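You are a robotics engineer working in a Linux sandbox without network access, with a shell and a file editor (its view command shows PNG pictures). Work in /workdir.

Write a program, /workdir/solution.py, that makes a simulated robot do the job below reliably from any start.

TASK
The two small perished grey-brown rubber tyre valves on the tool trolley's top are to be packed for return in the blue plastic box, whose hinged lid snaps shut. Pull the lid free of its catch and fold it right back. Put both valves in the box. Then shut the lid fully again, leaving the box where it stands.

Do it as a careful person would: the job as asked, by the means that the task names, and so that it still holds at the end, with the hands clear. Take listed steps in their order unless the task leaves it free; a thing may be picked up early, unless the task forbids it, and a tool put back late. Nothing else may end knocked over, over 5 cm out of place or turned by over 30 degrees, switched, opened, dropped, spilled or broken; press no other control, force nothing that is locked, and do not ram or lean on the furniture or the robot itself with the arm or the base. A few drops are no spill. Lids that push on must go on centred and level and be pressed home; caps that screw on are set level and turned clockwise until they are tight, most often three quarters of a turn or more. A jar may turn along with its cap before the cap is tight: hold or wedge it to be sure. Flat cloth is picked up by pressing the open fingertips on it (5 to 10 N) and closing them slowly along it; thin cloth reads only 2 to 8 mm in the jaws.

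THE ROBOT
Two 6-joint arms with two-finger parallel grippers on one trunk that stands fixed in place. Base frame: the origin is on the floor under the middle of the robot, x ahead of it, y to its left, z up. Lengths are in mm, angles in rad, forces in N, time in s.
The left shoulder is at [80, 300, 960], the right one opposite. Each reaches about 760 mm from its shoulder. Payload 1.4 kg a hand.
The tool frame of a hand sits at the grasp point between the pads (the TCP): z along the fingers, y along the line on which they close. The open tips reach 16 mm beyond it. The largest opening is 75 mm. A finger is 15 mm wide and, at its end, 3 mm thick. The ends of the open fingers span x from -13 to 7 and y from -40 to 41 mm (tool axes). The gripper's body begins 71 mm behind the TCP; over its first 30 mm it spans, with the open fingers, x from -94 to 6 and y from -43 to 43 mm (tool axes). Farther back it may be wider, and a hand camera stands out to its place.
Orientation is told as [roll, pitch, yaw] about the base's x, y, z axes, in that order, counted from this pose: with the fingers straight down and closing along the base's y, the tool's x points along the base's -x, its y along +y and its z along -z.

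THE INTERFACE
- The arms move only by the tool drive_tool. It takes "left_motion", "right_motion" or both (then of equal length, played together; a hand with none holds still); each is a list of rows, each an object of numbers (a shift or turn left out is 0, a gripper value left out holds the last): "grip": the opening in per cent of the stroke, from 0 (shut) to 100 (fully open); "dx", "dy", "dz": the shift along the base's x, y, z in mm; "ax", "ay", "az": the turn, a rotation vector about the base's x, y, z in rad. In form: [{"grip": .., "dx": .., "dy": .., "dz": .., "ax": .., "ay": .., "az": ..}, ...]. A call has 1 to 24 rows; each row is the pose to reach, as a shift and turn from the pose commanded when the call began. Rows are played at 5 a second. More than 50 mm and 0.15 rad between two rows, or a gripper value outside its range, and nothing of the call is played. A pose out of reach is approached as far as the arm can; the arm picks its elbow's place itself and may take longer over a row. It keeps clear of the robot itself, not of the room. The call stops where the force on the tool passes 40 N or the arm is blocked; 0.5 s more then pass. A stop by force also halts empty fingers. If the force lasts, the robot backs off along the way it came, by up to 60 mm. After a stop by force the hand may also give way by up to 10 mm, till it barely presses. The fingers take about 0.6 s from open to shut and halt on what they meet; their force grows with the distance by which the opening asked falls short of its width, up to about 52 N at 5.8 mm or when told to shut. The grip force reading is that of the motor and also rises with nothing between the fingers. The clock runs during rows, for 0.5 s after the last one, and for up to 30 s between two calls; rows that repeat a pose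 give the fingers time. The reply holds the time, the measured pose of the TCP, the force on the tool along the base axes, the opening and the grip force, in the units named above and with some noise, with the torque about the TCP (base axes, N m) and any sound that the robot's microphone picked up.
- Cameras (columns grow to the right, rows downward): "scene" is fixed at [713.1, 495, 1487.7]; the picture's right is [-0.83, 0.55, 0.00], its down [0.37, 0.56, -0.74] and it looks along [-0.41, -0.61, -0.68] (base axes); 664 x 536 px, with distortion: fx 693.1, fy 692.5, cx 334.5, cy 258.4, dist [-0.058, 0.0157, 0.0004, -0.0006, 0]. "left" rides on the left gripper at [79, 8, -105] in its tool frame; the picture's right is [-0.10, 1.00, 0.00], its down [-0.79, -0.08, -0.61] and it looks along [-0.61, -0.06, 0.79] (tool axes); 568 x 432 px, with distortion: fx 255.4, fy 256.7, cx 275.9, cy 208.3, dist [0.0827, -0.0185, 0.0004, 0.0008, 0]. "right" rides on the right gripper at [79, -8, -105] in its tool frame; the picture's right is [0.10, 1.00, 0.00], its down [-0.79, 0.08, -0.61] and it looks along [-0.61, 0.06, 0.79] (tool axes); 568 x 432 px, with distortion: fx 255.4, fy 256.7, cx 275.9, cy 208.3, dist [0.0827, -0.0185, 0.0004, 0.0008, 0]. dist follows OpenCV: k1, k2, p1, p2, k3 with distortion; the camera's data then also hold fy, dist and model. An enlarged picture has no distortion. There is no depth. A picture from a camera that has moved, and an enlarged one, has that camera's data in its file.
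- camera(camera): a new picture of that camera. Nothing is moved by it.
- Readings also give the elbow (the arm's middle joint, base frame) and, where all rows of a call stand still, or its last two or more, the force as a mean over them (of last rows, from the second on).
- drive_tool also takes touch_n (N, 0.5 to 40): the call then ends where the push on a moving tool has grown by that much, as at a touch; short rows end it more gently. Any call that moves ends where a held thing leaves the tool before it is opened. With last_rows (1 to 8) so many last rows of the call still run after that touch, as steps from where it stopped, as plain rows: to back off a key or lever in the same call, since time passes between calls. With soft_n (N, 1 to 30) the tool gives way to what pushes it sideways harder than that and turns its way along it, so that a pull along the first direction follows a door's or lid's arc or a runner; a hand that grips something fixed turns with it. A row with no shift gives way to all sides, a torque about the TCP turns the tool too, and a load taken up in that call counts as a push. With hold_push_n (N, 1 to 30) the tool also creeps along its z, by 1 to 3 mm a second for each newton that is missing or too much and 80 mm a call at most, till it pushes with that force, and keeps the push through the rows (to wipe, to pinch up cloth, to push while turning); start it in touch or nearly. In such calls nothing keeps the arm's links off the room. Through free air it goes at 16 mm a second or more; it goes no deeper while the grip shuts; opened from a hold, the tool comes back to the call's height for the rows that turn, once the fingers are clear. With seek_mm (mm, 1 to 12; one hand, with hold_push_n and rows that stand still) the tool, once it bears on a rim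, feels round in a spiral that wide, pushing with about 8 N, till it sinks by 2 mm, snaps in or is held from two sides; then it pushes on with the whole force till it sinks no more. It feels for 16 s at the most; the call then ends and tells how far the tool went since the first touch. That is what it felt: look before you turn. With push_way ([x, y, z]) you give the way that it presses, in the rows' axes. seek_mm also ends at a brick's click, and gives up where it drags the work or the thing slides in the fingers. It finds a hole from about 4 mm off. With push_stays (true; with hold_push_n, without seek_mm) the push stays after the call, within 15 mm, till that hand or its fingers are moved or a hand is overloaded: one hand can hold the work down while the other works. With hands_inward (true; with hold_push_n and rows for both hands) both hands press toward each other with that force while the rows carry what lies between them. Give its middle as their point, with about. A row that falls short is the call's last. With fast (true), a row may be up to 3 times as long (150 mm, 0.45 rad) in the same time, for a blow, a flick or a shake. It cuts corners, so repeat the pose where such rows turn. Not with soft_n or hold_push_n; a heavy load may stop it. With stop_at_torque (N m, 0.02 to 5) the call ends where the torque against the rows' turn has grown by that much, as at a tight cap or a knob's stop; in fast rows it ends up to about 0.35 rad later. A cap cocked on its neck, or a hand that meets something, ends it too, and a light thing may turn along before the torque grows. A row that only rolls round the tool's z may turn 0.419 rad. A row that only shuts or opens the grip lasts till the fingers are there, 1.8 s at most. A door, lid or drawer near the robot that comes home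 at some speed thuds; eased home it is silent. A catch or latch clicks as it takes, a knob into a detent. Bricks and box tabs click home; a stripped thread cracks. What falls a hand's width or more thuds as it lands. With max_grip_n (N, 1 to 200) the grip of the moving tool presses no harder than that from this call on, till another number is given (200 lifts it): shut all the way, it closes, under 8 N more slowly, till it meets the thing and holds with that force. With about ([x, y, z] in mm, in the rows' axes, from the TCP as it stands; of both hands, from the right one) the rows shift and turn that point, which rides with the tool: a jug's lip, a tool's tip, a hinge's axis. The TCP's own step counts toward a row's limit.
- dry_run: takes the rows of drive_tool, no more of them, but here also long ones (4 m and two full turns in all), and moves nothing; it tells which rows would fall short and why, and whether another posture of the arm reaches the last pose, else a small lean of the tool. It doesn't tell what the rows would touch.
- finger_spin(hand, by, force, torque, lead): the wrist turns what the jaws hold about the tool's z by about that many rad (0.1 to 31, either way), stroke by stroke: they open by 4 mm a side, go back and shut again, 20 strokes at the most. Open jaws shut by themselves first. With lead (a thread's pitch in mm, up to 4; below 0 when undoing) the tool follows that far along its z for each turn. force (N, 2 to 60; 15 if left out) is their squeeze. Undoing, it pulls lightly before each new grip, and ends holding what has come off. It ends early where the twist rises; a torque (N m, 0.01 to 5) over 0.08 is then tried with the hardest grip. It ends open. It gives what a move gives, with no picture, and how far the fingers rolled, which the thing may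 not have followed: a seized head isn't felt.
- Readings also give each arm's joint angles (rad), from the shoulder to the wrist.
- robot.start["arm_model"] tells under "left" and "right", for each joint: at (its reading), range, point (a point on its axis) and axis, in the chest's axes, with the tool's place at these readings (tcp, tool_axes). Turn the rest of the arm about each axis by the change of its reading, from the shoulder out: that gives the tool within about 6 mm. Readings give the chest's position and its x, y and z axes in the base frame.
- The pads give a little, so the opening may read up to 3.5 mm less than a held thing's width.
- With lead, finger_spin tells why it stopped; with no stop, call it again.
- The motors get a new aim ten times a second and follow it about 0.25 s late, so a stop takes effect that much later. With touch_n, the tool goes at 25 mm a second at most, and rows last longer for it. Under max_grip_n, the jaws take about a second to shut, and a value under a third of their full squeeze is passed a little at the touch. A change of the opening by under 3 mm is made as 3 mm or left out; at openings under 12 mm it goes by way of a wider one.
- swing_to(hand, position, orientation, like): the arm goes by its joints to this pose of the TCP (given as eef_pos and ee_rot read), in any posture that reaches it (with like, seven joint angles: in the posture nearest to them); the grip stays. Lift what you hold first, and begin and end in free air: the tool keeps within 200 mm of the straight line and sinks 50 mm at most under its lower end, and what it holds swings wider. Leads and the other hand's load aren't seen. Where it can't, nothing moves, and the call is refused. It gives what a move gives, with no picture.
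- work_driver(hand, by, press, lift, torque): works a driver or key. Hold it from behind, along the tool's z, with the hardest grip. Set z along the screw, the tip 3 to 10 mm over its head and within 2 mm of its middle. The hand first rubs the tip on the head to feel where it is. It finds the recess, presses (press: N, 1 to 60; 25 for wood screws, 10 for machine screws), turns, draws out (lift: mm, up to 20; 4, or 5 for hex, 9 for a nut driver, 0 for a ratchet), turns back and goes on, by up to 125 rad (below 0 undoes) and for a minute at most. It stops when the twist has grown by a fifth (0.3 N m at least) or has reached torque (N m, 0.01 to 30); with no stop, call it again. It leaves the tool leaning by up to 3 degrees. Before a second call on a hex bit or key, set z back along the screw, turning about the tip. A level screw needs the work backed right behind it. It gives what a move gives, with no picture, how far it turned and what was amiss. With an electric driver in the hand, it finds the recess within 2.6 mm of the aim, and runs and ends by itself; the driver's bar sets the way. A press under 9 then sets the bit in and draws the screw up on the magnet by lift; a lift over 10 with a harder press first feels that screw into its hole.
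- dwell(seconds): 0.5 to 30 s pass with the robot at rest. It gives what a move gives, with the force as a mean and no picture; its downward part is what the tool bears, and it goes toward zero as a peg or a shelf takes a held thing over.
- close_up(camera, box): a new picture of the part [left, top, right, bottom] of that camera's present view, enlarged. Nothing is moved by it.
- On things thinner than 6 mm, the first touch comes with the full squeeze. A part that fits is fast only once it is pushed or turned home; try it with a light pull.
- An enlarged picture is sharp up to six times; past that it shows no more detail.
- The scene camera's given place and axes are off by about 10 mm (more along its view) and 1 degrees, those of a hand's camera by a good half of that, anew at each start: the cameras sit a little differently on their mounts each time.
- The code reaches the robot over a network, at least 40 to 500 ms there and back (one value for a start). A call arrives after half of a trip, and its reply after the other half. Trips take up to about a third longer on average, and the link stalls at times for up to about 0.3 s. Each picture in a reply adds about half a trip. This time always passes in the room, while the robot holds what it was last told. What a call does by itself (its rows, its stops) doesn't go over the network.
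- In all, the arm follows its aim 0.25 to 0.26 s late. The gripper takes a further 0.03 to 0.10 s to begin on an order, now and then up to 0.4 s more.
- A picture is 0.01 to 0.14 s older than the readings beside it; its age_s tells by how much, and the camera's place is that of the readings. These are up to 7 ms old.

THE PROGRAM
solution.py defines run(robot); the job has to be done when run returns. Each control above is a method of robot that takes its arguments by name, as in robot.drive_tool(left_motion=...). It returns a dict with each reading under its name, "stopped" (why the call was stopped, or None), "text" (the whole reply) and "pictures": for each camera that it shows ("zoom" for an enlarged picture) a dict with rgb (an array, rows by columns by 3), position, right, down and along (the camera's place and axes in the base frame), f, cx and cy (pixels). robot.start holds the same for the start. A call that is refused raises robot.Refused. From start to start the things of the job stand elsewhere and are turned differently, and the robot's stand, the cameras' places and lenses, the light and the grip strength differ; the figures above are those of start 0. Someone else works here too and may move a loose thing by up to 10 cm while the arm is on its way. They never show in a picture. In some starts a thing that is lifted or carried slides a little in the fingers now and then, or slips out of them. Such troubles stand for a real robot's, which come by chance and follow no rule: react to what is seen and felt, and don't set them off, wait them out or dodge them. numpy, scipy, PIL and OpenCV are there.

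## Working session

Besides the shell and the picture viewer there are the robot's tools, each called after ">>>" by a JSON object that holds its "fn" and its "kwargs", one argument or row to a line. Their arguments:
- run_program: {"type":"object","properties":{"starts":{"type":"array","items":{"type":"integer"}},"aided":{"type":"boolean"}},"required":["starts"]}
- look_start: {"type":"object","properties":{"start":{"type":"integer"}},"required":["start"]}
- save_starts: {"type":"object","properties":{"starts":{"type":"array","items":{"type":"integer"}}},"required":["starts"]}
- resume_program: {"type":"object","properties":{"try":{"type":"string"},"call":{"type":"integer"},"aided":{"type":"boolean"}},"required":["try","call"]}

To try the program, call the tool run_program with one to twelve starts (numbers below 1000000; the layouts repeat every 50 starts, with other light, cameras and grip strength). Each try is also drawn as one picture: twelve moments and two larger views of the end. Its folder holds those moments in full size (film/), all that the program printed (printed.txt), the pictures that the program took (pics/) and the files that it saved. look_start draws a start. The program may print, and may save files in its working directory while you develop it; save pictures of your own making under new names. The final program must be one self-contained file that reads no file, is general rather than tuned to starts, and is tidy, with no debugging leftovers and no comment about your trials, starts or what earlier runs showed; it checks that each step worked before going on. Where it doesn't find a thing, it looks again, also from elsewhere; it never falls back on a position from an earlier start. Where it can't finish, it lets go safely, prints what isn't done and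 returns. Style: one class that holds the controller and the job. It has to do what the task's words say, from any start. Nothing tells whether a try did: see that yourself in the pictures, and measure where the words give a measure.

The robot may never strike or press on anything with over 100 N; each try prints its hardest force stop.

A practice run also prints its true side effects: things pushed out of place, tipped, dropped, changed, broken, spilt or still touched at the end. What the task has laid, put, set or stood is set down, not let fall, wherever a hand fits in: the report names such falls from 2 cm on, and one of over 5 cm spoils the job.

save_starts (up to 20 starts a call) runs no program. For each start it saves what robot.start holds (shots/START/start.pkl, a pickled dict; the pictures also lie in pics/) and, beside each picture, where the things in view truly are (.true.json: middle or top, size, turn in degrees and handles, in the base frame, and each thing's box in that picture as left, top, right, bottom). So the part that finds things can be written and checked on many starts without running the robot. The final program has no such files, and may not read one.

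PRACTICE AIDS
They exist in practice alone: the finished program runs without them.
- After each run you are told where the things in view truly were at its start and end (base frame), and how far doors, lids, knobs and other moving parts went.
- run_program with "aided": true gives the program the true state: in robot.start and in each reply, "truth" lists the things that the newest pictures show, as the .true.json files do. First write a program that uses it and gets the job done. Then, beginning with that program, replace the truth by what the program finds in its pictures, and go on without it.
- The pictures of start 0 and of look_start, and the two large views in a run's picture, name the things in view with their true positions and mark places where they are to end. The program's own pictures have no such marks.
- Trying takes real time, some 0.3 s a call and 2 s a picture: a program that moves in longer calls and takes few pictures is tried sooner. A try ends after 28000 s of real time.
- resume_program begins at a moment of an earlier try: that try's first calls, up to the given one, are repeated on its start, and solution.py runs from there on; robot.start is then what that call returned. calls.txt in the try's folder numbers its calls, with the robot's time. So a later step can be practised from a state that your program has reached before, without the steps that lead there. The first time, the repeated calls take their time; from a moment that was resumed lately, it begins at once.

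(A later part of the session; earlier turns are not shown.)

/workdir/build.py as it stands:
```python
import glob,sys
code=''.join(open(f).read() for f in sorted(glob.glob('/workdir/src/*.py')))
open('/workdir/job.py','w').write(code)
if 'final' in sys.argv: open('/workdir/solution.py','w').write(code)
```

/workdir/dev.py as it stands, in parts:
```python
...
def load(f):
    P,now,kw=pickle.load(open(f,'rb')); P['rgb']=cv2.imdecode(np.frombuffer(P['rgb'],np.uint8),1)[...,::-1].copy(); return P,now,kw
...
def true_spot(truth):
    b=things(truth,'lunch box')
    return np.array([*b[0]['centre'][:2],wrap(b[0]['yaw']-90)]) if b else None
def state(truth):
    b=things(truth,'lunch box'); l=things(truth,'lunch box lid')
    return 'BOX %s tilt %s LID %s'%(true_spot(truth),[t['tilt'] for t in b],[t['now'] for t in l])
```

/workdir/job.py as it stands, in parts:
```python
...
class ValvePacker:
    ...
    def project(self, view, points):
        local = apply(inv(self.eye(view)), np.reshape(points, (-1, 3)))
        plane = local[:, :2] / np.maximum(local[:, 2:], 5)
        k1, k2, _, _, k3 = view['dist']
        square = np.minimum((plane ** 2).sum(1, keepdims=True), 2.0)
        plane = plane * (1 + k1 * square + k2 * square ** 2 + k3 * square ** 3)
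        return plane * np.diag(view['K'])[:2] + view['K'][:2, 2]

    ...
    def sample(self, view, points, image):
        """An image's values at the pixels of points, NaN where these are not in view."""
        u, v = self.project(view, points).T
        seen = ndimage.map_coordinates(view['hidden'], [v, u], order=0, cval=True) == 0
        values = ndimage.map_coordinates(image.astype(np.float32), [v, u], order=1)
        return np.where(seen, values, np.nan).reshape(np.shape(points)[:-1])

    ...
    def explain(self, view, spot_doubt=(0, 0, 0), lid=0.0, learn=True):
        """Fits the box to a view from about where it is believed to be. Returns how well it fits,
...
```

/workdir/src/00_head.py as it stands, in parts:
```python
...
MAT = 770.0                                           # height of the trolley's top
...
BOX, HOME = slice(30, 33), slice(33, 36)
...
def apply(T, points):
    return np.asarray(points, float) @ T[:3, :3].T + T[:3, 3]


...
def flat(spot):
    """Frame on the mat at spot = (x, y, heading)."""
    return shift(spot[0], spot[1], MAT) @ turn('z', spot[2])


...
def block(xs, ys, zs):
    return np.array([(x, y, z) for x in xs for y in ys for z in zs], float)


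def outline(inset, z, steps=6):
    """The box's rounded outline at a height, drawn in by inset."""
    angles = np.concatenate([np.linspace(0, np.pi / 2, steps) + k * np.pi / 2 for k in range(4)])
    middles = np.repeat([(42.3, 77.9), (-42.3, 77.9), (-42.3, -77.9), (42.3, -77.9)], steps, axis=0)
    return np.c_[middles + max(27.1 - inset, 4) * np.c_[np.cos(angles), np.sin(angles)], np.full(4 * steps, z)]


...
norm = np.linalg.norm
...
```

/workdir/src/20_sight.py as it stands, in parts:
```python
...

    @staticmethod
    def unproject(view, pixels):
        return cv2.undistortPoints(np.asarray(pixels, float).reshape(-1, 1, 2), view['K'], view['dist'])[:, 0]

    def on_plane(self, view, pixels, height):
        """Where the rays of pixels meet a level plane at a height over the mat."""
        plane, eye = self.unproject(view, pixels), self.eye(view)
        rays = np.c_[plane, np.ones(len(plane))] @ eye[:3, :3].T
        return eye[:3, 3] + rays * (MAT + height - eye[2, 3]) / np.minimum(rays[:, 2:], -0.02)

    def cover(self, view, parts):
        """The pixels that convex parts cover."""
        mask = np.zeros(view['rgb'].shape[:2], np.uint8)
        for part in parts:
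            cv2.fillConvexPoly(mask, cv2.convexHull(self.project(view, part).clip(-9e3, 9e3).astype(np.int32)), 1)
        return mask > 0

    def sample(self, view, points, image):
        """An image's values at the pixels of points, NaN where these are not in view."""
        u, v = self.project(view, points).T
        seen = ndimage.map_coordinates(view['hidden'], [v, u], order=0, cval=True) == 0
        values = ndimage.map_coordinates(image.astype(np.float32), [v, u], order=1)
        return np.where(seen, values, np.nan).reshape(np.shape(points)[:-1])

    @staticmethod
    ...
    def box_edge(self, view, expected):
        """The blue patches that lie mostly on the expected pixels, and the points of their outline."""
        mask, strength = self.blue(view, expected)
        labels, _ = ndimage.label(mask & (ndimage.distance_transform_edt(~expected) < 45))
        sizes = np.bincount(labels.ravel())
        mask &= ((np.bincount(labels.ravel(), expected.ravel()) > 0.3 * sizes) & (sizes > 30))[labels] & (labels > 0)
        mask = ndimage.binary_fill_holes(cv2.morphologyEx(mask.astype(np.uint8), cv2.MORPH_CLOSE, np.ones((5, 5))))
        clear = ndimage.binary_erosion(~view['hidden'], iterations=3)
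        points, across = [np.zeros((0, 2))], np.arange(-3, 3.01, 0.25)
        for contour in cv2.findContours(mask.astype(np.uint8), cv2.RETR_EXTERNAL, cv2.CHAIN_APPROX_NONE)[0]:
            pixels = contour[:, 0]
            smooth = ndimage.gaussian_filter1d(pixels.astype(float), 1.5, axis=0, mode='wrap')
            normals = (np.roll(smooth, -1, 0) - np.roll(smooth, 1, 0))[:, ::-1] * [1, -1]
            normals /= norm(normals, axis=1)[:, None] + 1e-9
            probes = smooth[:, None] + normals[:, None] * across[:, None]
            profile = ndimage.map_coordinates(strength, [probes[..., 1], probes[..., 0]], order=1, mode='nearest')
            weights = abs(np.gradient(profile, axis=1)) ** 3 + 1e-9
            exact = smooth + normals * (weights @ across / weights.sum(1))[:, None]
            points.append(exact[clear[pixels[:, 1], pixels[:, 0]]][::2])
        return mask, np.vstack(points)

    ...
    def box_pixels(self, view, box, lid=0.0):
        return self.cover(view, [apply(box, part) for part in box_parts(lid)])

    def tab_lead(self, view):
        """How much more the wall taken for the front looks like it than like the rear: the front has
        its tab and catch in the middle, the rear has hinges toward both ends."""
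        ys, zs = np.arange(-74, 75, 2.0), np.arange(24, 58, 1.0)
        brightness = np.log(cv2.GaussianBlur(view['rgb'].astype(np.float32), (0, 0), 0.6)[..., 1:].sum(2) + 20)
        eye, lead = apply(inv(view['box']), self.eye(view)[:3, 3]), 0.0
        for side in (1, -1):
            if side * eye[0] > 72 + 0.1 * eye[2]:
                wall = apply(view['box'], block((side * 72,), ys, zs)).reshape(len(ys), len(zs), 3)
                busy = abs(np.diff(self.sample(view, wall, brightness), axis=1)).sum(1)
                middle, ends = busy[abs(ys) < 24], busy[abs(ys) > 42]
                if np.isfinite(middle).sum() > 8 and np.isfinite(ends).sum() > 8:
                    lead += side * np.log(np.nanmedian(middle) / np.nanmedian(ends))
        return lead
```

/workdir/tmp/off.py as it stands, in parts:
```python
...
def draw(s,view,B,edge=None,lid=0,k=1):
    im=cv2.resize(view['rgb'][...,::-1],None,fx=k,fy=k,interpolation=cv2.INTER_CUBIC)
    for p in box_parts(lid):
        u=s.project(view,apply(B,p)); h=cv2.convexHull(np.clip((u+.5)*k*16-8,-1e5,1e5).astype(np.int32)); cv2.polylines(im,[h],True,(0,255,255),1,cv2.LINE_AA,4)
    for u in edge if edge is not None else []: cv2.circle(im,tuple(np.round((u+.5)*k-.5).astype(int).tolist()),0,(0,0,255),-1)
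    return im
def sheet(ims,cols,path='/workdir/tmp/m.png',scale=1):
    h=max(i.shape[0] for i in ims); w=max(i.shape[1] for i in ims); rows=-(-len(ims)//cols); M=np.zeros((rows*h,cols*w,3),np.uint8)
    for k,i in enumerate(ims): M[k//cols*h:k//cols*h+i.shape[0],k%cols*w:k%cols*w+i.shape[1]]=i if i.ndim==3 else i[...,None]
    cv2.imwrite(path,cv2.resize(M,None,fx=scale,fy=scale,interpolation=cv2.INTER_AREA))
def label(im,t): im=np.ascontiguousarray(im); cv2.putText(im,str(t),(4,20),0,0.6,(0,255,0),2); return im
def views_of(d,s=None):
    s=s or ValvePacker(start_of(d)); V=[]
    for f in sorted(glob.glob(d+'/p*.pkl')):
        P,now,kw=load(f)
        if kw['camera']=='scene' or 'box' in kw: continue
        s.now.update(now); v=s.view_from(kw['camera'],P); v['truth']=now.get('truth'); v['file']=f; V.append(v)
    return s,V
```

```bash
cd /workdir && for r in 032 034 035; do echo "=== $r"; cut -c1-230 runs/${r}_start25/printed.txt | head -70; done
```

```text
=== 032
  [2] H r off [ 1.9 -0.6  4.2] [ 0.5 -0.6 -0.1] F [-7.1, -10.5, 3.4] gap 0.0 43.8
  [2] H l off [-0.1 -2.1 -0. ] [-0.   0.4  0.1] F [1.0, 1.6, 24.7] gap 43.7 0.0
  [3] open r off [ 2.3 -1.1  1.2] [ 0.3 -0.4 -0.1] F [0.8, -6.8, -5.1] gap 8.1 0.8
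8 8 [56.27  2.5  61.32] []
      BOX [([465.0, 176.0, 805.0], -19.0, 11)] LID [(-0.0, [[444.0, 115.0, 848.0]])]
  [6] H r off [ 3.4 -1.   3.3] [ 0.6 -0.4 -0.6] F [-0.3, -10.2, -3.8] gap 8.1 0.1
  [6] H l off [-0.2 -2.  -0.3] [-0.1  0.8  0.6] F [2.8, 3.9, 26.3] gap 43.7 0.0
  [7] open r off [ 3.4 -1.1  5.8] [ 0.7 -0.6 -0.5] F [0.7, -9.3, -4.5] gap 10.9 0.0
12 12 [55.14  3.59 66.65] []
      BOX [([466.0, 176.0, 808.0], -19.0, 13)] LID [(0.1, [[446.0, 116.0, 853.0]])]
  [10] H r off [ 3.5 -1.5  5. ] [ 0.8 -0.5 -0.7] F [-0.8, -11.1, 1.6] gap 11.2 0.0
  [10] H l off [-0.4 -2.1 -0. ] [-0.2  0.9  0.7] F [1.4, 2.4, 25.3] gap 43.7 0.1
  [11] open r off [ 3.8 -1.   8.6] [ 0.8 -1.  -0.7] F [1.5, -8.8, -4.9] gap 16.1 0.3
12 16 [54.75  4.01 68.91] []
      BOX [([466.0, 176.0, 809.0], -18.0, 15)] LID [(2.6, [[448.0, 118.0, 862.0]])]
=== 034
  [1] open r off [ 3.7 -2.   3.4] [ 0.4 -0.5 -0.8] F [1.4, -7.9, -5.1] gap 26.0 0.1
[]
      BOX [([467.0, 176.0, 806.0], -18.0, 12)] LID [(5.9, [[449.0, 119.0, 864.0]])]
  [3] shut r off [-9.5  6.2  4.4] [ 0.4 -0.6  2.5] F [-7.2, -8.0, 3.3] gap 0.0 43.3
  [3] shut l off [-6.2  6.9 -0.5] [1.3 1.3 1.4] F [2.6, 4.4, 24.1] gap 0.0 38.6
[]
      BOX [([447.0, 185.0, 806.0], -15.0, 14)] LID [(2.4, [[431.0, 127.0, 858.0]])]
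  [5] down r off [-8.1  1.6  7.2] [ 1.2 -0.3  2.6] F [-1.4, -5.3, -3.4] gap 0.0 43.7
  [6] down r off [-5.7  1.3  2.6] [ 0.7 -0.   1.8] F [-3.9, -7.3, -3.5] gap 0.0 43.1
  [7] down r off [3.3 0.9 5.9] [ 0.6 -1.1 -0.2] F [-2.1, -5.8, -2.9] gap 0.0 43.2
  [8] off r off [-0.4 -2.2  0.8] [-0.2 -0.1  0.2] F [-3.7, -2.2, 2.3] gap 0.0 43.4
  [8] off l off [-0.9  4.7  4.7] [0.5 0.4 0.8] F [-7.4, 1.8, 3.6] gap 0.0 38.7
      BOX [([446.0, 190.0, 792.0], -18.0, 0)] LID [(2.6, [[425.0, 121.0, 827.0]])]
      BOX [([446.0, 188.0, 792.0], -18.0, 0)] LID [(2.6, [[424.0, 120.0, 827.0]])]
=== 035
      BOX [([446.0, 188.0, 792.0], -18.0, 0)] LID [(2.6, [[424.0, 120.0, 827.0]])]
tip [104.19  -3.75  27.01]
   see a1 res 0.10 n 199 box [434.05 183.41 776.79] [  -0.35   -2.52 -108.87] tips [127.51  22.64  60.15] [127.51  22.64  60.15] z [-0.9  -0.01 -0.43]
[[  1.     0.01  -0.04  24.86]
 [ -0.01   1.    -0.01 -26.66]
 [  0.04   0.01   1.     3.33]
 [  0.     0.     0.     1.  ]] [[ -0.3    0.96   0.   446.  ]
 [ -0.96  -0.3    0.   188.  ]
 [  0.     0.     1.   770.  ]
 [  0.     0.     0.     1.  ]]
      BOX [([446.0, 190.0, 792.0], -17.0, 0)] LID [(2.6, [[425.0, 122.0, 827.0]])]
      BOX [([449.0, 198.0, 792.0], -16.0, 0)] LID [(2.6, [[429.0, 130.0, 827.0]])]
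      BOX [([450.0, 199.0, 792.0], -16.0, 0)] LID [(2.6, [[430.0, 131.0, 827.0]])]
      BOX [([450.0, 200.0, 792.0], -16.0, 0)] LID [(4.1, [[430.0, 131.0, 831.0]])]
      BOX [([450.0, 200.0, 792.0], -16.0, 0)] LID [(9.2, [[432.0, 133.0, 843.0]])]
      BOX [([456.0, 219.0, 792.0], -12.0, 0)] LID [(6.8, [[442.0, 151.0, 837.0]])]
      BOX [([457.0, 223.0, 792.0], -12.0, 0)] LID [(19.6, [[443.0, 163.0, 868.0]])]
      BOX [([459.0, 228.0, 792.0], -11.0, 0)] LID [(31.7, [[450.0, 181.0, 895.0]])]
      BOX [([461.0, 231.0, 792.0], -10.0, 0)] LID [(42.1, [[455.0, 201.0, 915.0]])]
      BOX [([461.0, 231.0, 792.0], -10.0, 0)] LID [(53.0, [[459.0, 221.0, 932.0]])]
      BOX [([461.0, 231.0, 792.0], -10.0, 0)] LID [(63.0, [[463.0, 242.0, 945.0]])]
      BOX [([461.0, 231.0, 792.0], -10.0, 0)] LID [(71.7, [[467.0, 262.0, 952.0]])]
      BOX [([462.0, 230.0, 792.0], -10.0, 0)] LID [(104.9, [[482.0, 342.0, 951.0]])]
      BOX [([462.0, 230.0, 792.0], -10.0, 0)] LID [(104.8, [[482.0, 342.0, 951.0]])]
```

```bash
cd /workdir && tail -5 runs/035_start25/printed.txt | cut -c1-300; python - <<'E'
import json
for n in range(30):
    T=json.load(open(f'shots/{n}/pics/000_scene.true.json'))['things']
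    import glob
    allT=[t for f in glob.glob(f'shots/{n}/pics/*.true.json') for t in json.load(open(f))['things']]
    g=lambda nm:[t for t in allT if t['name']==nm and 'centre' in t]
    b=g('lunch box'); v=sorted({tuple(t['centre'][:2]) for t in g('perished snap-in valve')}); d=g('sockets drawer')
    xt,yt=v[-1][0]+50,v[-1][1]+145
    print(n,b and b[0]['centre'][:2], b and round((b[0]['yaw']-90+180)%360-180),'trolley',xt,yt,'rel',b and (b[0]['centre'][0]-xt,b[0]['centre'][1]-yt))
E
```

```text
      BOX [([461.0, 231.0, 792.0], -10.0, 0)] LID [(53.0, [[459.0, 221.0, 932.0]])]
      BOX [([461.0, 231.0, 792.0], -10.0, 0)] LID [(63.0, [[463.0, 242.0, 945.0]])]
      BOX [([461.0, 231.0, 792.0], -10.0, 0)] LID [(71.7, [[467.0, 262.0, 952.0]])]
      BOX [([462.0, 230.0, 792.0], -10.0, 0)] LID [(104.9, [[482.0, 342.0, 951.0]])]
      BOX [([462.0, 230.0, 792.0], -10.0, 0)] LID [(104.8, [[482.0, 342.0, 951.0]])]
0 [470.0, 139.0] -88 trolley 573.0 -5.0 rel (-103.0, 144.0)
1 [454.0, 84.0] -153 trolley 573.0 -5.0 rel (-119.0, 89.0)
2 [491.0, 165.0] 71 trolley 523.0 -5.0 rel (-32.0, 170.0)
3 [459.0, 206.0] -37 trolley 573.0 45.0 rel (-114.0, 161.0)
4 [470.0, 191.0] 65 trolley 573.0 45.0 rel (-103.0, 146.0)
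5 [543.0, 117.0] -177 trolley 623.0 45.0 rel (-80.0, 72.0)
6 [517.0, 154.0] 61 trolley 573.0 -5.0 rel (-56.0, 159.0)
7 [475.0, 206.0] -12 trolley 573.0 45.0 rel (-98.0, 161.0)
8 [472.0, 192.0] 38 trolley 573.0 -5.0 rel (-101.0, 197.0)
9 [585.0, 200.0] 148 trolley 573.0 45.0 rel (12.0, 155.0)
10 [477.0, 30.0] 179 trolley 623.0 -5.0 rel (-146.0, 35.0)
11 [610.0, 172.0] -98 trolley 623.0 45.0 rel (-13.0, 127.0)
12 [563.0, 186.0] -35 trolley 623.0 -5.0 rel (-60.0, 191.0)
13 [403.0, 54.0] 152 trolley 523.0 -5.0 rel (-120.0, 59.0)
14 [484.0, 193.0] -26 trolley 573.0 45.0 rel (-89.0, 148.0)
15 [470.0, 234.0] 81 trolley 573.0 45.0 rel (-103.0, 189.0)
16 [460.0, 110.0] 5 trolley 523.0 95.0 rel (-63.0, 15.0)
17 [498.0, 49.0] 22 trolley 573.0 -5.0 rel (-75.0, 54.0)
18 [468.0, 127.0] 109 trolley 573.0 -5.0 rel (-105.0, 132.0)
19 [444.0, 74.0] 163 trolley 573.0 45.0 rel (-129.0, 29.0)
20 [515.0, 19.0] 8 trolley 623.0 -5.0 rel (-108.0, 24.0)
21 [504.0, 229.0] -90 trolley 573.0 45.0 rel (-69.0, 184.0)
22 [479.0, 278.0] -135 trolley 523.0 95.0 rel (-44.0, 183.0)
23 [520.0, 241.0] 34 trolley 573.0 45.0 rel (-53.0, 196.0)
24 [527.0, 235.0] -100 trolley 523.0 95.0 rel (4.0, 140.0)
25 [461.0, 170.0] -110 trolley 523.0 45.0 rel (-62.0, 125.0)
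26 [444.0, 197.0] 158 trolley 523.0 95.0 rel (-79.0, 102.0)
27 [608.0, 145.0] 179 trolley 623.0 -5.0 rel (-15.0, 150.0)
28 [525.0, 117.0] -85 trolley 523.0 -5.0 rel (2.0, 122.0)
29 [623.0, 205.0] -42 trolley 623.0 45.0 rel (0.0, 160.0)
```

```bash
cd /workdir && cat > tmp/v1.py <<'E'
from off import *
ims=[]
for d in ['runs/038_start150','runs/038_start155','runs/038_start159']:
    s,V=views_of(d)
    R=[v for v in V if v['hand']=='right']
    for v in (V[0],R[0],R[-2]): ims.append(v['rgb'][...,::-1])
sheet(ims,3,scale=.9)
E
PYTHONPATH=tmp python tmp/v1.py
```

```text
Traceback (most recent call last):
  File "/workdir/tmp/v1.py", line 1, in <module>
    from off import *
  File "/workdir/tmp/off.py", line 2, in <module>
    from dev import *
  File "/workdir/dev.py", line 2, in <module>
    import pickle, numpy as np, cv2, traceback
ModuleNotFoundError: No module named 'cv2'
```

View /workdir/tmp/m.png

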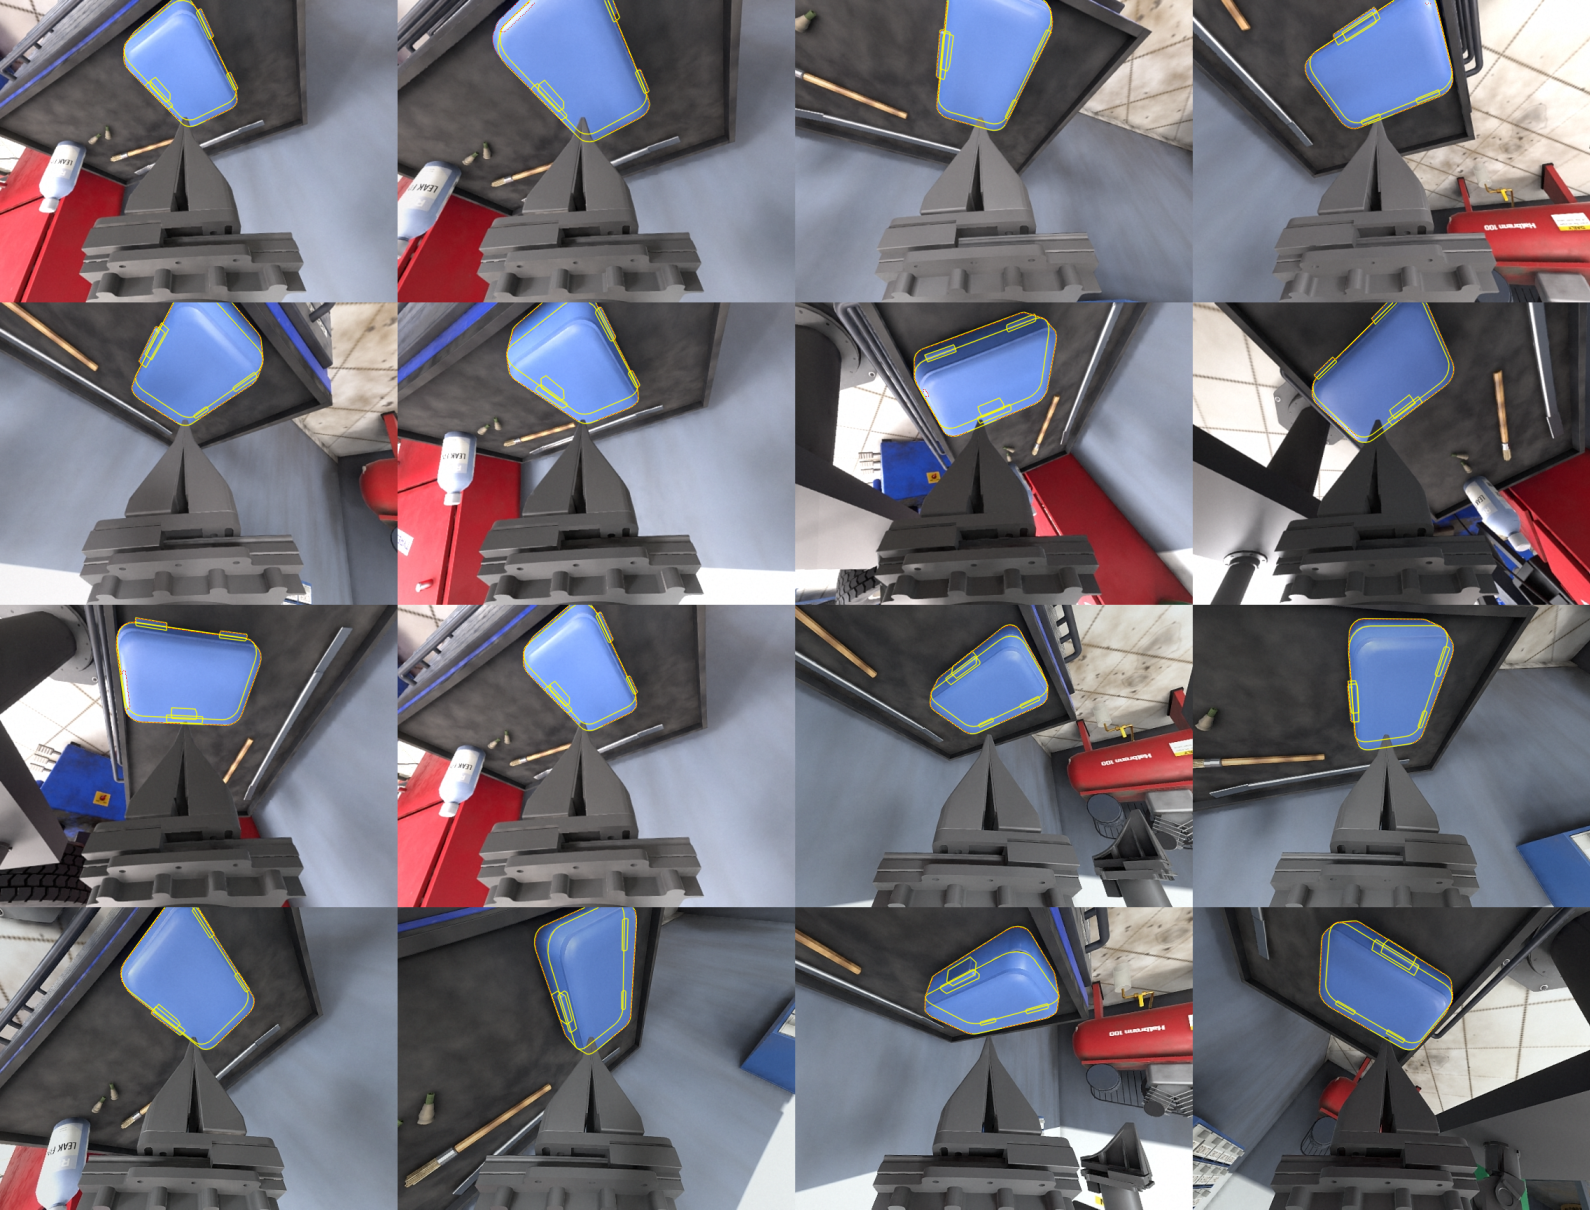

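```bash
cd /workdir && cat tmp/ekf.py; cat > tmp/v1.py <<'E'
from off import *
ims=[]
xs,ys=np.arange(250,900,2.5),np.arange(-420,520,2.5)
for d in ['038_start150','038_start155','038_start159','038_start166']:
    s,V=views_of('/workdir/runs/'+d)
    s.state[BOX]=true_spot(V[0]['truth'] or V[1]['truth']); s.spread[BOX,BOX]=np.diag([15,15,5.])**2
    for v in V: s.explain(v)
    G=block(xs,ys,(MAT,)).reshape(len(xs),len(ys),3)
    R=[v for v in V if v['hand']=='right']
    for v in (V[0],V[5],V[7],R[0]):
        im=np.dstack([s.sample(v,G,v['rgb'][...,c]) for c in(2,1,0)]); im=np.nan_to_num(im,nan=128)
        ims.append((255*(im/255)**.6).astype(np.uint8)[::-1,::-1])
sheet(ims,4)
E
cd tmp; python v1.py
```

```text
from off import *
np.set_printoptions(precision=2)
for d in sorted(glob.glob('/workdir/runs/038_*')):
    for flip in(0,180):
        s,V=views_of(d); spot=true_spot(V[0]['truth']); s.state[BOX]=spot+[10,-10,4+flip]; s.spread[BOX,BOX]=np.diag([40,40,15.])**2; Q=[];L=[];C=[];I=[];E=[]
        for v in V:
            Q.append(s.explain(v)); L.append(s.tab_lead(v)); C.append(v['chi']); I.append((abs(v['miss'])<.7).mean()); E.append(s.state[BOX]-spot)
        print(d[-3:],flip,'Q',np.array(Q),'\n      in',np.array(I))
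        if not flip: print('      lead',np.array(L),'\n      chi',np.round(C),'err',E[0],E[3],E[-1])
```

View /workdir/tmp/m.png

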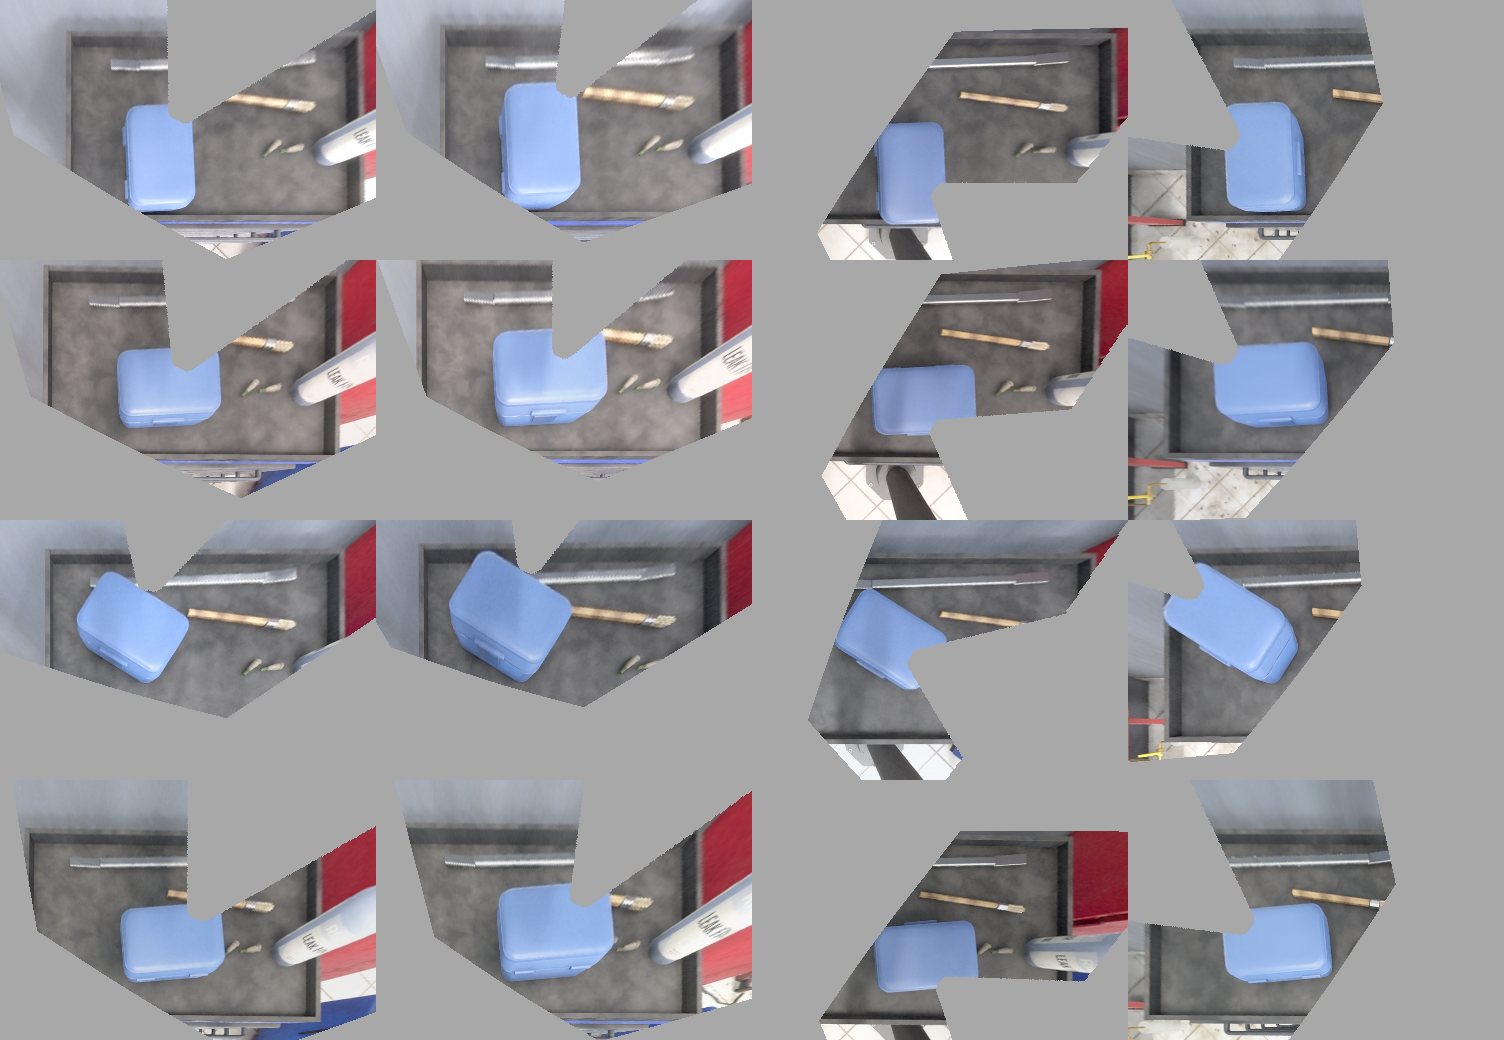

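```bash
cd /workdir && ls runs/036_start50 runs/037_start100 | head -60; nproc; cat > tmp/cache.py <<'E'
from off import *
from multiprocessing import Pool
def one(d):
    s,V=views_of(d); tr=[v['truth'] for v in V if true_spot(v['truth']) is not None]
    s.state[BOX]=true_spot(tr[0]); s.spread[BOX,BOX]=np.diag([15,15,5.])**2
    Q=[s.explain(v) for v in V]
    return d,s.state,np.round(Q,2)
if __name__=='__main__':
    R=Pool(4).map(one,sorted(glob.glob('/workdir/runs/03[678]_*')))
    pickle.dump({d:st for d,st,q in R},open('/workdir/tmp/states.pkl','wb'))
    for d,st,q in R: print(d[-8:],list(q))
E
cd tmp; time python cache.py | sed 's/np.float64//g; s/[()]//g'
```

```text
runs/036_start50:
calls.txt
film
film.png
p003_l.pkl
p004_r.pkl
p005_s.pkl
p010_l.pkl
p014_l.pkl
p018_l.pkl
p021_l.pkl
pics
printed.txt
solution.py

runs/037_start100:
calls.txt
film
film.png
p003_l.pkl
p004_r.pkl
p005_s.pkl
p009_l.pkl
p013_l.pkl
p017_l.pkl
p020_l.pkl
pics
printed.txt
solution.py
2
_start50 [0.98, 0.0, 0.93, 0.99, 0.97, 0.98]
_start51 [0.98, 0.0, 0.97, 0.99, 0.97, 0.98]
_start52 [0.98, 0.0, 0.97, 0.97, 1.0, 0.98]
_start53 [0.98, 0.0, 0.66, 0.98, 0.94, 0.98]
_start55 [0.98, 0.0, 0.97, 0.74, 0.98, 0.98]
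_start57 [0.82, 0.0, 0.82, 0.84, 0.89, 0.98]
_start59 [0.98, 0.0, 0.98, 0.98, 0.97, 0.97]
_start60 [0.88, 0.0, 0.65, 0.97, 0.79, 0.88]
_start61 [0.99, 0.0, 0.97, 0.96, 0.85, 0.99]
_start63 [0.99, 0.0, 0.95, 0.76, 0.75, 0.98]
_start66 [0.78, 0.0, 0.7, 0.54, 0.54, 0.78]
_start79 [0.98, 0.0, 0.98, 0.65, 0.97, 0.98]
start100 [0.96, 0.96, 0.99, 0.98, 0.98, 0.95]
start102 [0.0, 0.98, 0.99, 0.99, 0.99, 0.86]
start103 [0.0, 0.96, 0.98, 0.96, 0.96, 0.0]
start105 [0.0, 0.96, 0.89, 0.99, 0.99, 0.96]
start109 [0.98, 0.96, 0.98, 0.99, 0.99, 0.98]
start110 [0.0, 0.0, 0.91, 0.96, 0.99, 0.79]
start113 [0.0, 0.0, 0.99, 0.8, 0.99, 0.0]
start116 [0.0, 0.0, 0.96, 0.98, 0.99, 0.0]
start122 [0.0, 0.97, 0.98, 0.98, 0.97, 0.0]
start129 [0.99, 0.97, 0.99, 0.99, 0.97, 0.99]
start150 [0.99, 0.91, 0.97, 0.98, 0.98, 0.98, 0.96, 0.98, 0.93, 0.98, 0.98, 0.99, 0.99, 0.98, 0.98, 0.98]
start153 [0.96, 0.99, 0.99, 0.97, 0.97, 0.98, 0.97, 0.96, 0.98, 0.96, 0.96, 0.98, 0.98, 0.96, 0.93, 0.97]
start155 [0.97, 0.66, 0.97, 0.95, 0.98, 0.72, 0.8, 0.96, 0.97, 0.97, 0.98, 0.98, 0.98, 0.97, 0.98, 0.98]
start159 [0.98, 0.99, 0.99, 0.99, 0.99, 0.98, 0.98, 0.99, 0.98, 0.98, 0.97, 0.98, 0.98, 0.98, 0.97, 0.97]
start166 [0.97, 0.92, 0.96, 0.98, 0.98, 0.97, 0.81, 0.98, 0.94, 0.96, 0.98, 0.98, 0.98, 0.97, 0.97, 0.98]
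real	0m7.834s
user	0m14.082s
sys	0m0.974s
```

```bash
cd /workdir/tmp && cat > v2.py <<'E'
from off import *
S=pickle.load(open('states.pkl','rb')); ims=[]
for d in S:
    s,V=views_of(d); s.state=S[d].copy(); s.spread[BOX,BOX]=np.diag([5,5,2.])**2
    for k,v in enumerate(V):
        q=s.explain(v,learn=False)
        if 0<q<.89 and len(ims)<16:
            im=draw(s,v,v['box'],v['edge']); c=np.clip(s.project(v,apply(v['box'],(0,0,40)))[0].astype(int),[190,150],[370,280])
            ims.append(label(im[c[1]-150:c[1]+150,c[0]-190:c[0]+190],'%s %d %.2f %d'%(d[-3:],k,q,v['chi'])))
sheet(ims,4)
E
python v2.py
```

```text
(no output)
```

View /workdir/tmp/m.png

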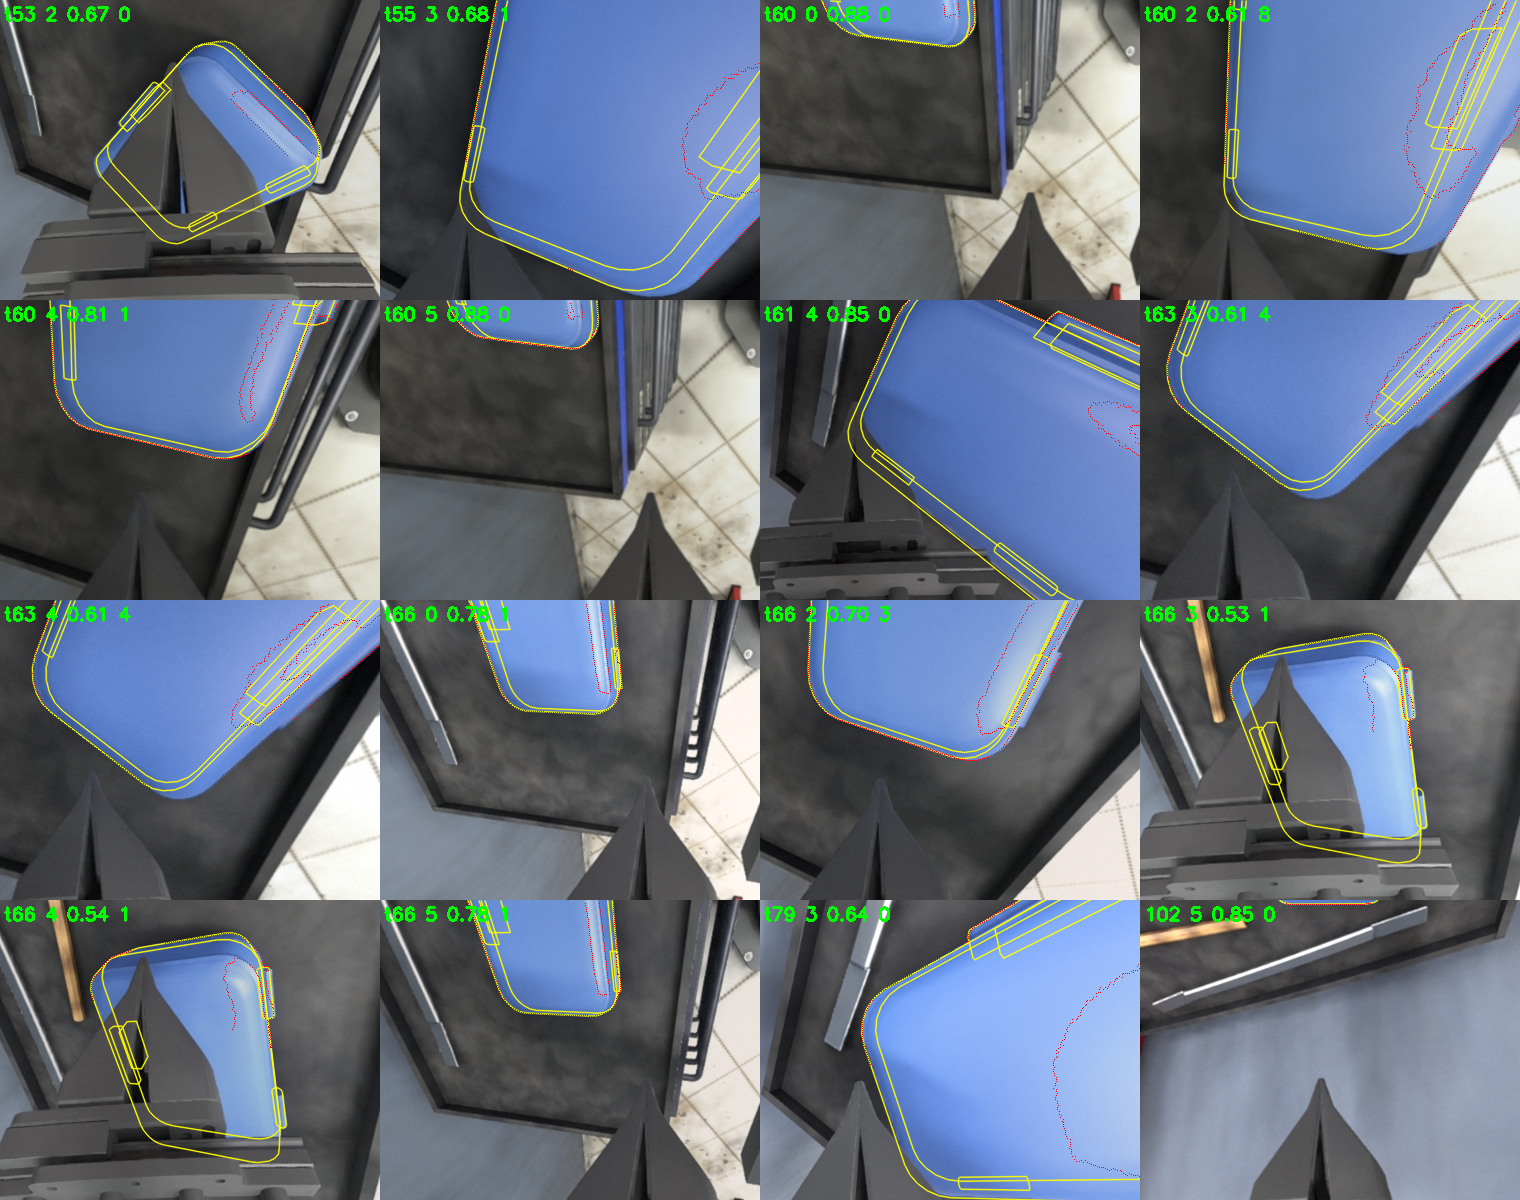

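```bash
cd /workdir && python - <<'E'
import re
p='src/20_sight.py'; t=open(p).read()
a=t.index("    @staticmethod\n    def blue("); b=t.index("        clear = ndimage.binary_erosion")
t=t[:a]+'''    @staticmethod
    def blue(view, expected=True):
        """The pixels that have the blue found where the box is expected, those that may be a sheen
        on it, and how blue each pixel is."""
        red, green, blue = cv2.GaussianBlur(view['rgb'].astype(np.float32), (0, 0), 0.7).transpose(2, 0, 1)
        depth = (blue - red) / (blue + 1)
        bluish = (blue - red > 18) & (green > 0.3 * blue) & (green < 0.9 * blue)
        sure = bluish & (depth > 0.42) & expected
        if sure.sum() < 50:
            return sure, sure, blue
        mask = bluish & (depth > max(0.77 * np.median(depth[sure]), 0.36))
        mask |= (blue > min(1.12 * np.percentile(blue[sure], 70), 250)) & (blue - red > 25)
        sheen = (blue > 0.85 * np.median(blue[sure])) & (blue - red > 10)
        return ndimage.binary_opening(mask, np.ones((3, 3))), sheen, blue - 0.7 * red

    def box_edge(self, view, expected):
        """The blue patches that lie mostly on the expected pixels, and the points of their outline."""
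        mask, sheen, strength = self.blue(view, expected)
        labels, _ = ndimage.label(mask & (ndimage.distance_transform_edt(~expected) < 45))
        sizes = np.bincount(labels.ravel())
        mask = ((np.bincount(labels.ravel(), expected.ravel()) > 0.3 * sizes) & (sizes > 30))[labels] & (labels > 0)
        mask |= sheen & hull_of(mask)
        mask = ndimage.binary_fill_holes(cv2.morphologyEx(mask.astype(np.uint8), cv2.MORPH_CLOSE, np.ones((5, 5))))
'''+t[b:]
a=t.index("    def tab_lead("); t=t[:a]
open(p,'w').write(t)
p='src/00_head.py'; t=open(p).read()
t=t.replace('''def outline(inset''','''def hull_of(mask):
    hull = np.zeros(mask.shape, np.uint8)
    if mask.any():
        cv2.fillConvexPoly(hull, cv2.convexHull(cv2.findNonZero(mask.astype(np.uint8))), 1)
    return hull > 0


def outline(inset''')
open(p,'w').write(t)
E
python build.py; cd tmp; python cache.py | sed 's/np.float64//g; s/[()]//g'
cat > v3.py <<'E'
from off import *
S=pickle.load(open('states.pkl','rb')); ims=[]
xs,ys=np.arange(250,900,4.),np.arange(-440,520,4.); G=block(xs,ys,(MAT,)).reshape(len(xs),len(ys),3)
def matlike(s,v):
    f=np.log(cv2.GaussianBlur(v['rgb'].astype(np.float32),(0,0),1.0)+12); L=f.mean(2)
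    ring=apply(flat(s.state[BOX]),np.vstack([outline(-k,0) for k in(15,30,45)]))
    box=ndimage.binary_dilation(s.box_pixels(v,flat(s.state[BOX])),iterations=3)
    ok=s.sample(v,ring,box)==0
    if ok.sum()<8: return None
    ref=np.array([np.median(s.sample(v,ring[ok],f[...,c])) for c in range(3)])
    d=f-ref; dl=d.mean(2); ch=norm(d-dl[...,None],axis=2); g=np.hypot(*np.gradient(L))
    return dl,ch,g,box
for d in list(S)[-5:]:
    s,V=views_of(d); s.state=S[d].copy()
    for v in (V[0],V[7]):
        dl,ch,g,box=matlike(s,v)
        for im,k,o in((dl,128,128),(ch,1280,0),(g,2550,0)):
            ims.append(np.clip(np.nan_to_num(s.sample(v,G,im),nan=9)*k+o,0,255).astype(np.uint8)[::-1,::-1])
sheet(ims,6)
E
python v3.py
```

```text
_start50 [0.98, 0.0, 0.98, 0.99, 0.97, 0.98]
_start51 [0.98, 0.0, 0.97, 1.0, 0.97, 0.98]
_start52 [0.98, 0.0, 0.97, 0.97, 1.0, 0.98]
_start53 [0.98, 0.0, 0.98, 0.98, 0.94, 0.98]
_start55 [0.98, 0.0, 0.97, 0.99, 0.98, 0.98]
_start57 [0.82, 0.0, 0.82, 0.84, 0.89, 0.98]
_start59 [0.98, 0.0, 0.98, 0.98, 0.97, 0.98]
_start60 [0.98, 0.0, 0.99, 0.98, 0.99, 0.97]
_start61 [0.99, 0.0, 0.97, 0.96, 0.99, 0.99]
_start63 [0.99, 0.0, 0.96, 0.98, 0.96, 0.98]
_start66 [0.99, 0.0, 0.96, 0.97, 0.97, 0.98]
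_start79 [0.98, 0.0, 0.98, 1.0, 0.98, 0.98]
start100 [0.96, 0.96, 0.99, 0.98, 0.98, 0.95]
start102 [0.0, 0.98, 0.99, 0.99, 0.99, 0.86]
start103 [0.0, 0.97, 0.98, 0.96, 0.96, 0.0]
start105 [0.0, 0.96, 0.91, 0.99, 0.99, 0.96]
start109 [0.98, 0.98, 0.98, 0.99, 0.99, 0.98]
start110 [0.0, 0.0, 0.91, 0.97, 0.99, 0.78]
start113 [0.0, 0.0, 0.99, 0.98, 0.99, 0.0]
start116 [0.0, 0.0, 0.96, 0.98, 0.99, 0.0]
start122 [0.0, 0.98, 0.99, 0.98, 0.98, 0.0]
start129 [0.99, 0.97, 0.99, 0.99, 0.97, 0.99]
start150 [0.99, 0.99, 0.98, 0.98, 0.98, 0.98, 0.97, 0.98, 0.97, 0.98, 0.98, 0.99, 0.99, 0.98, 0.98, 0.98]
start153 [0.96, 0.99, 0.99, 0.98, 0.98, 0.98, 0.97, 0.98, 0.98, 0.96, 0.96, 0.98, 0.98, 0.96, 0.93, 0.98]
start155 [0.97, 0.96, 0.97, 0.98, 0.98, 0.95, 0.97, 0.97, 0.98, 0.97, 0.98, 0.98, 0.98, 0.97, 0.98, 0.98]
start159 [0.98, 0.99, 0.99, 0.99, 0.99, 0.97, 0.98, 0.99, 0.98, 0.98, 0.97, 0.98, 0.98, 0.98, 0.97, 0.97]
start166 [0.97, 0.95, 0.98, 0.99, 0.98, 0.97, 0.97, 0.98, 0.96, 0.97, 0.98, 0.98, 0.98, 0.97, 0.98, 0.98]
```

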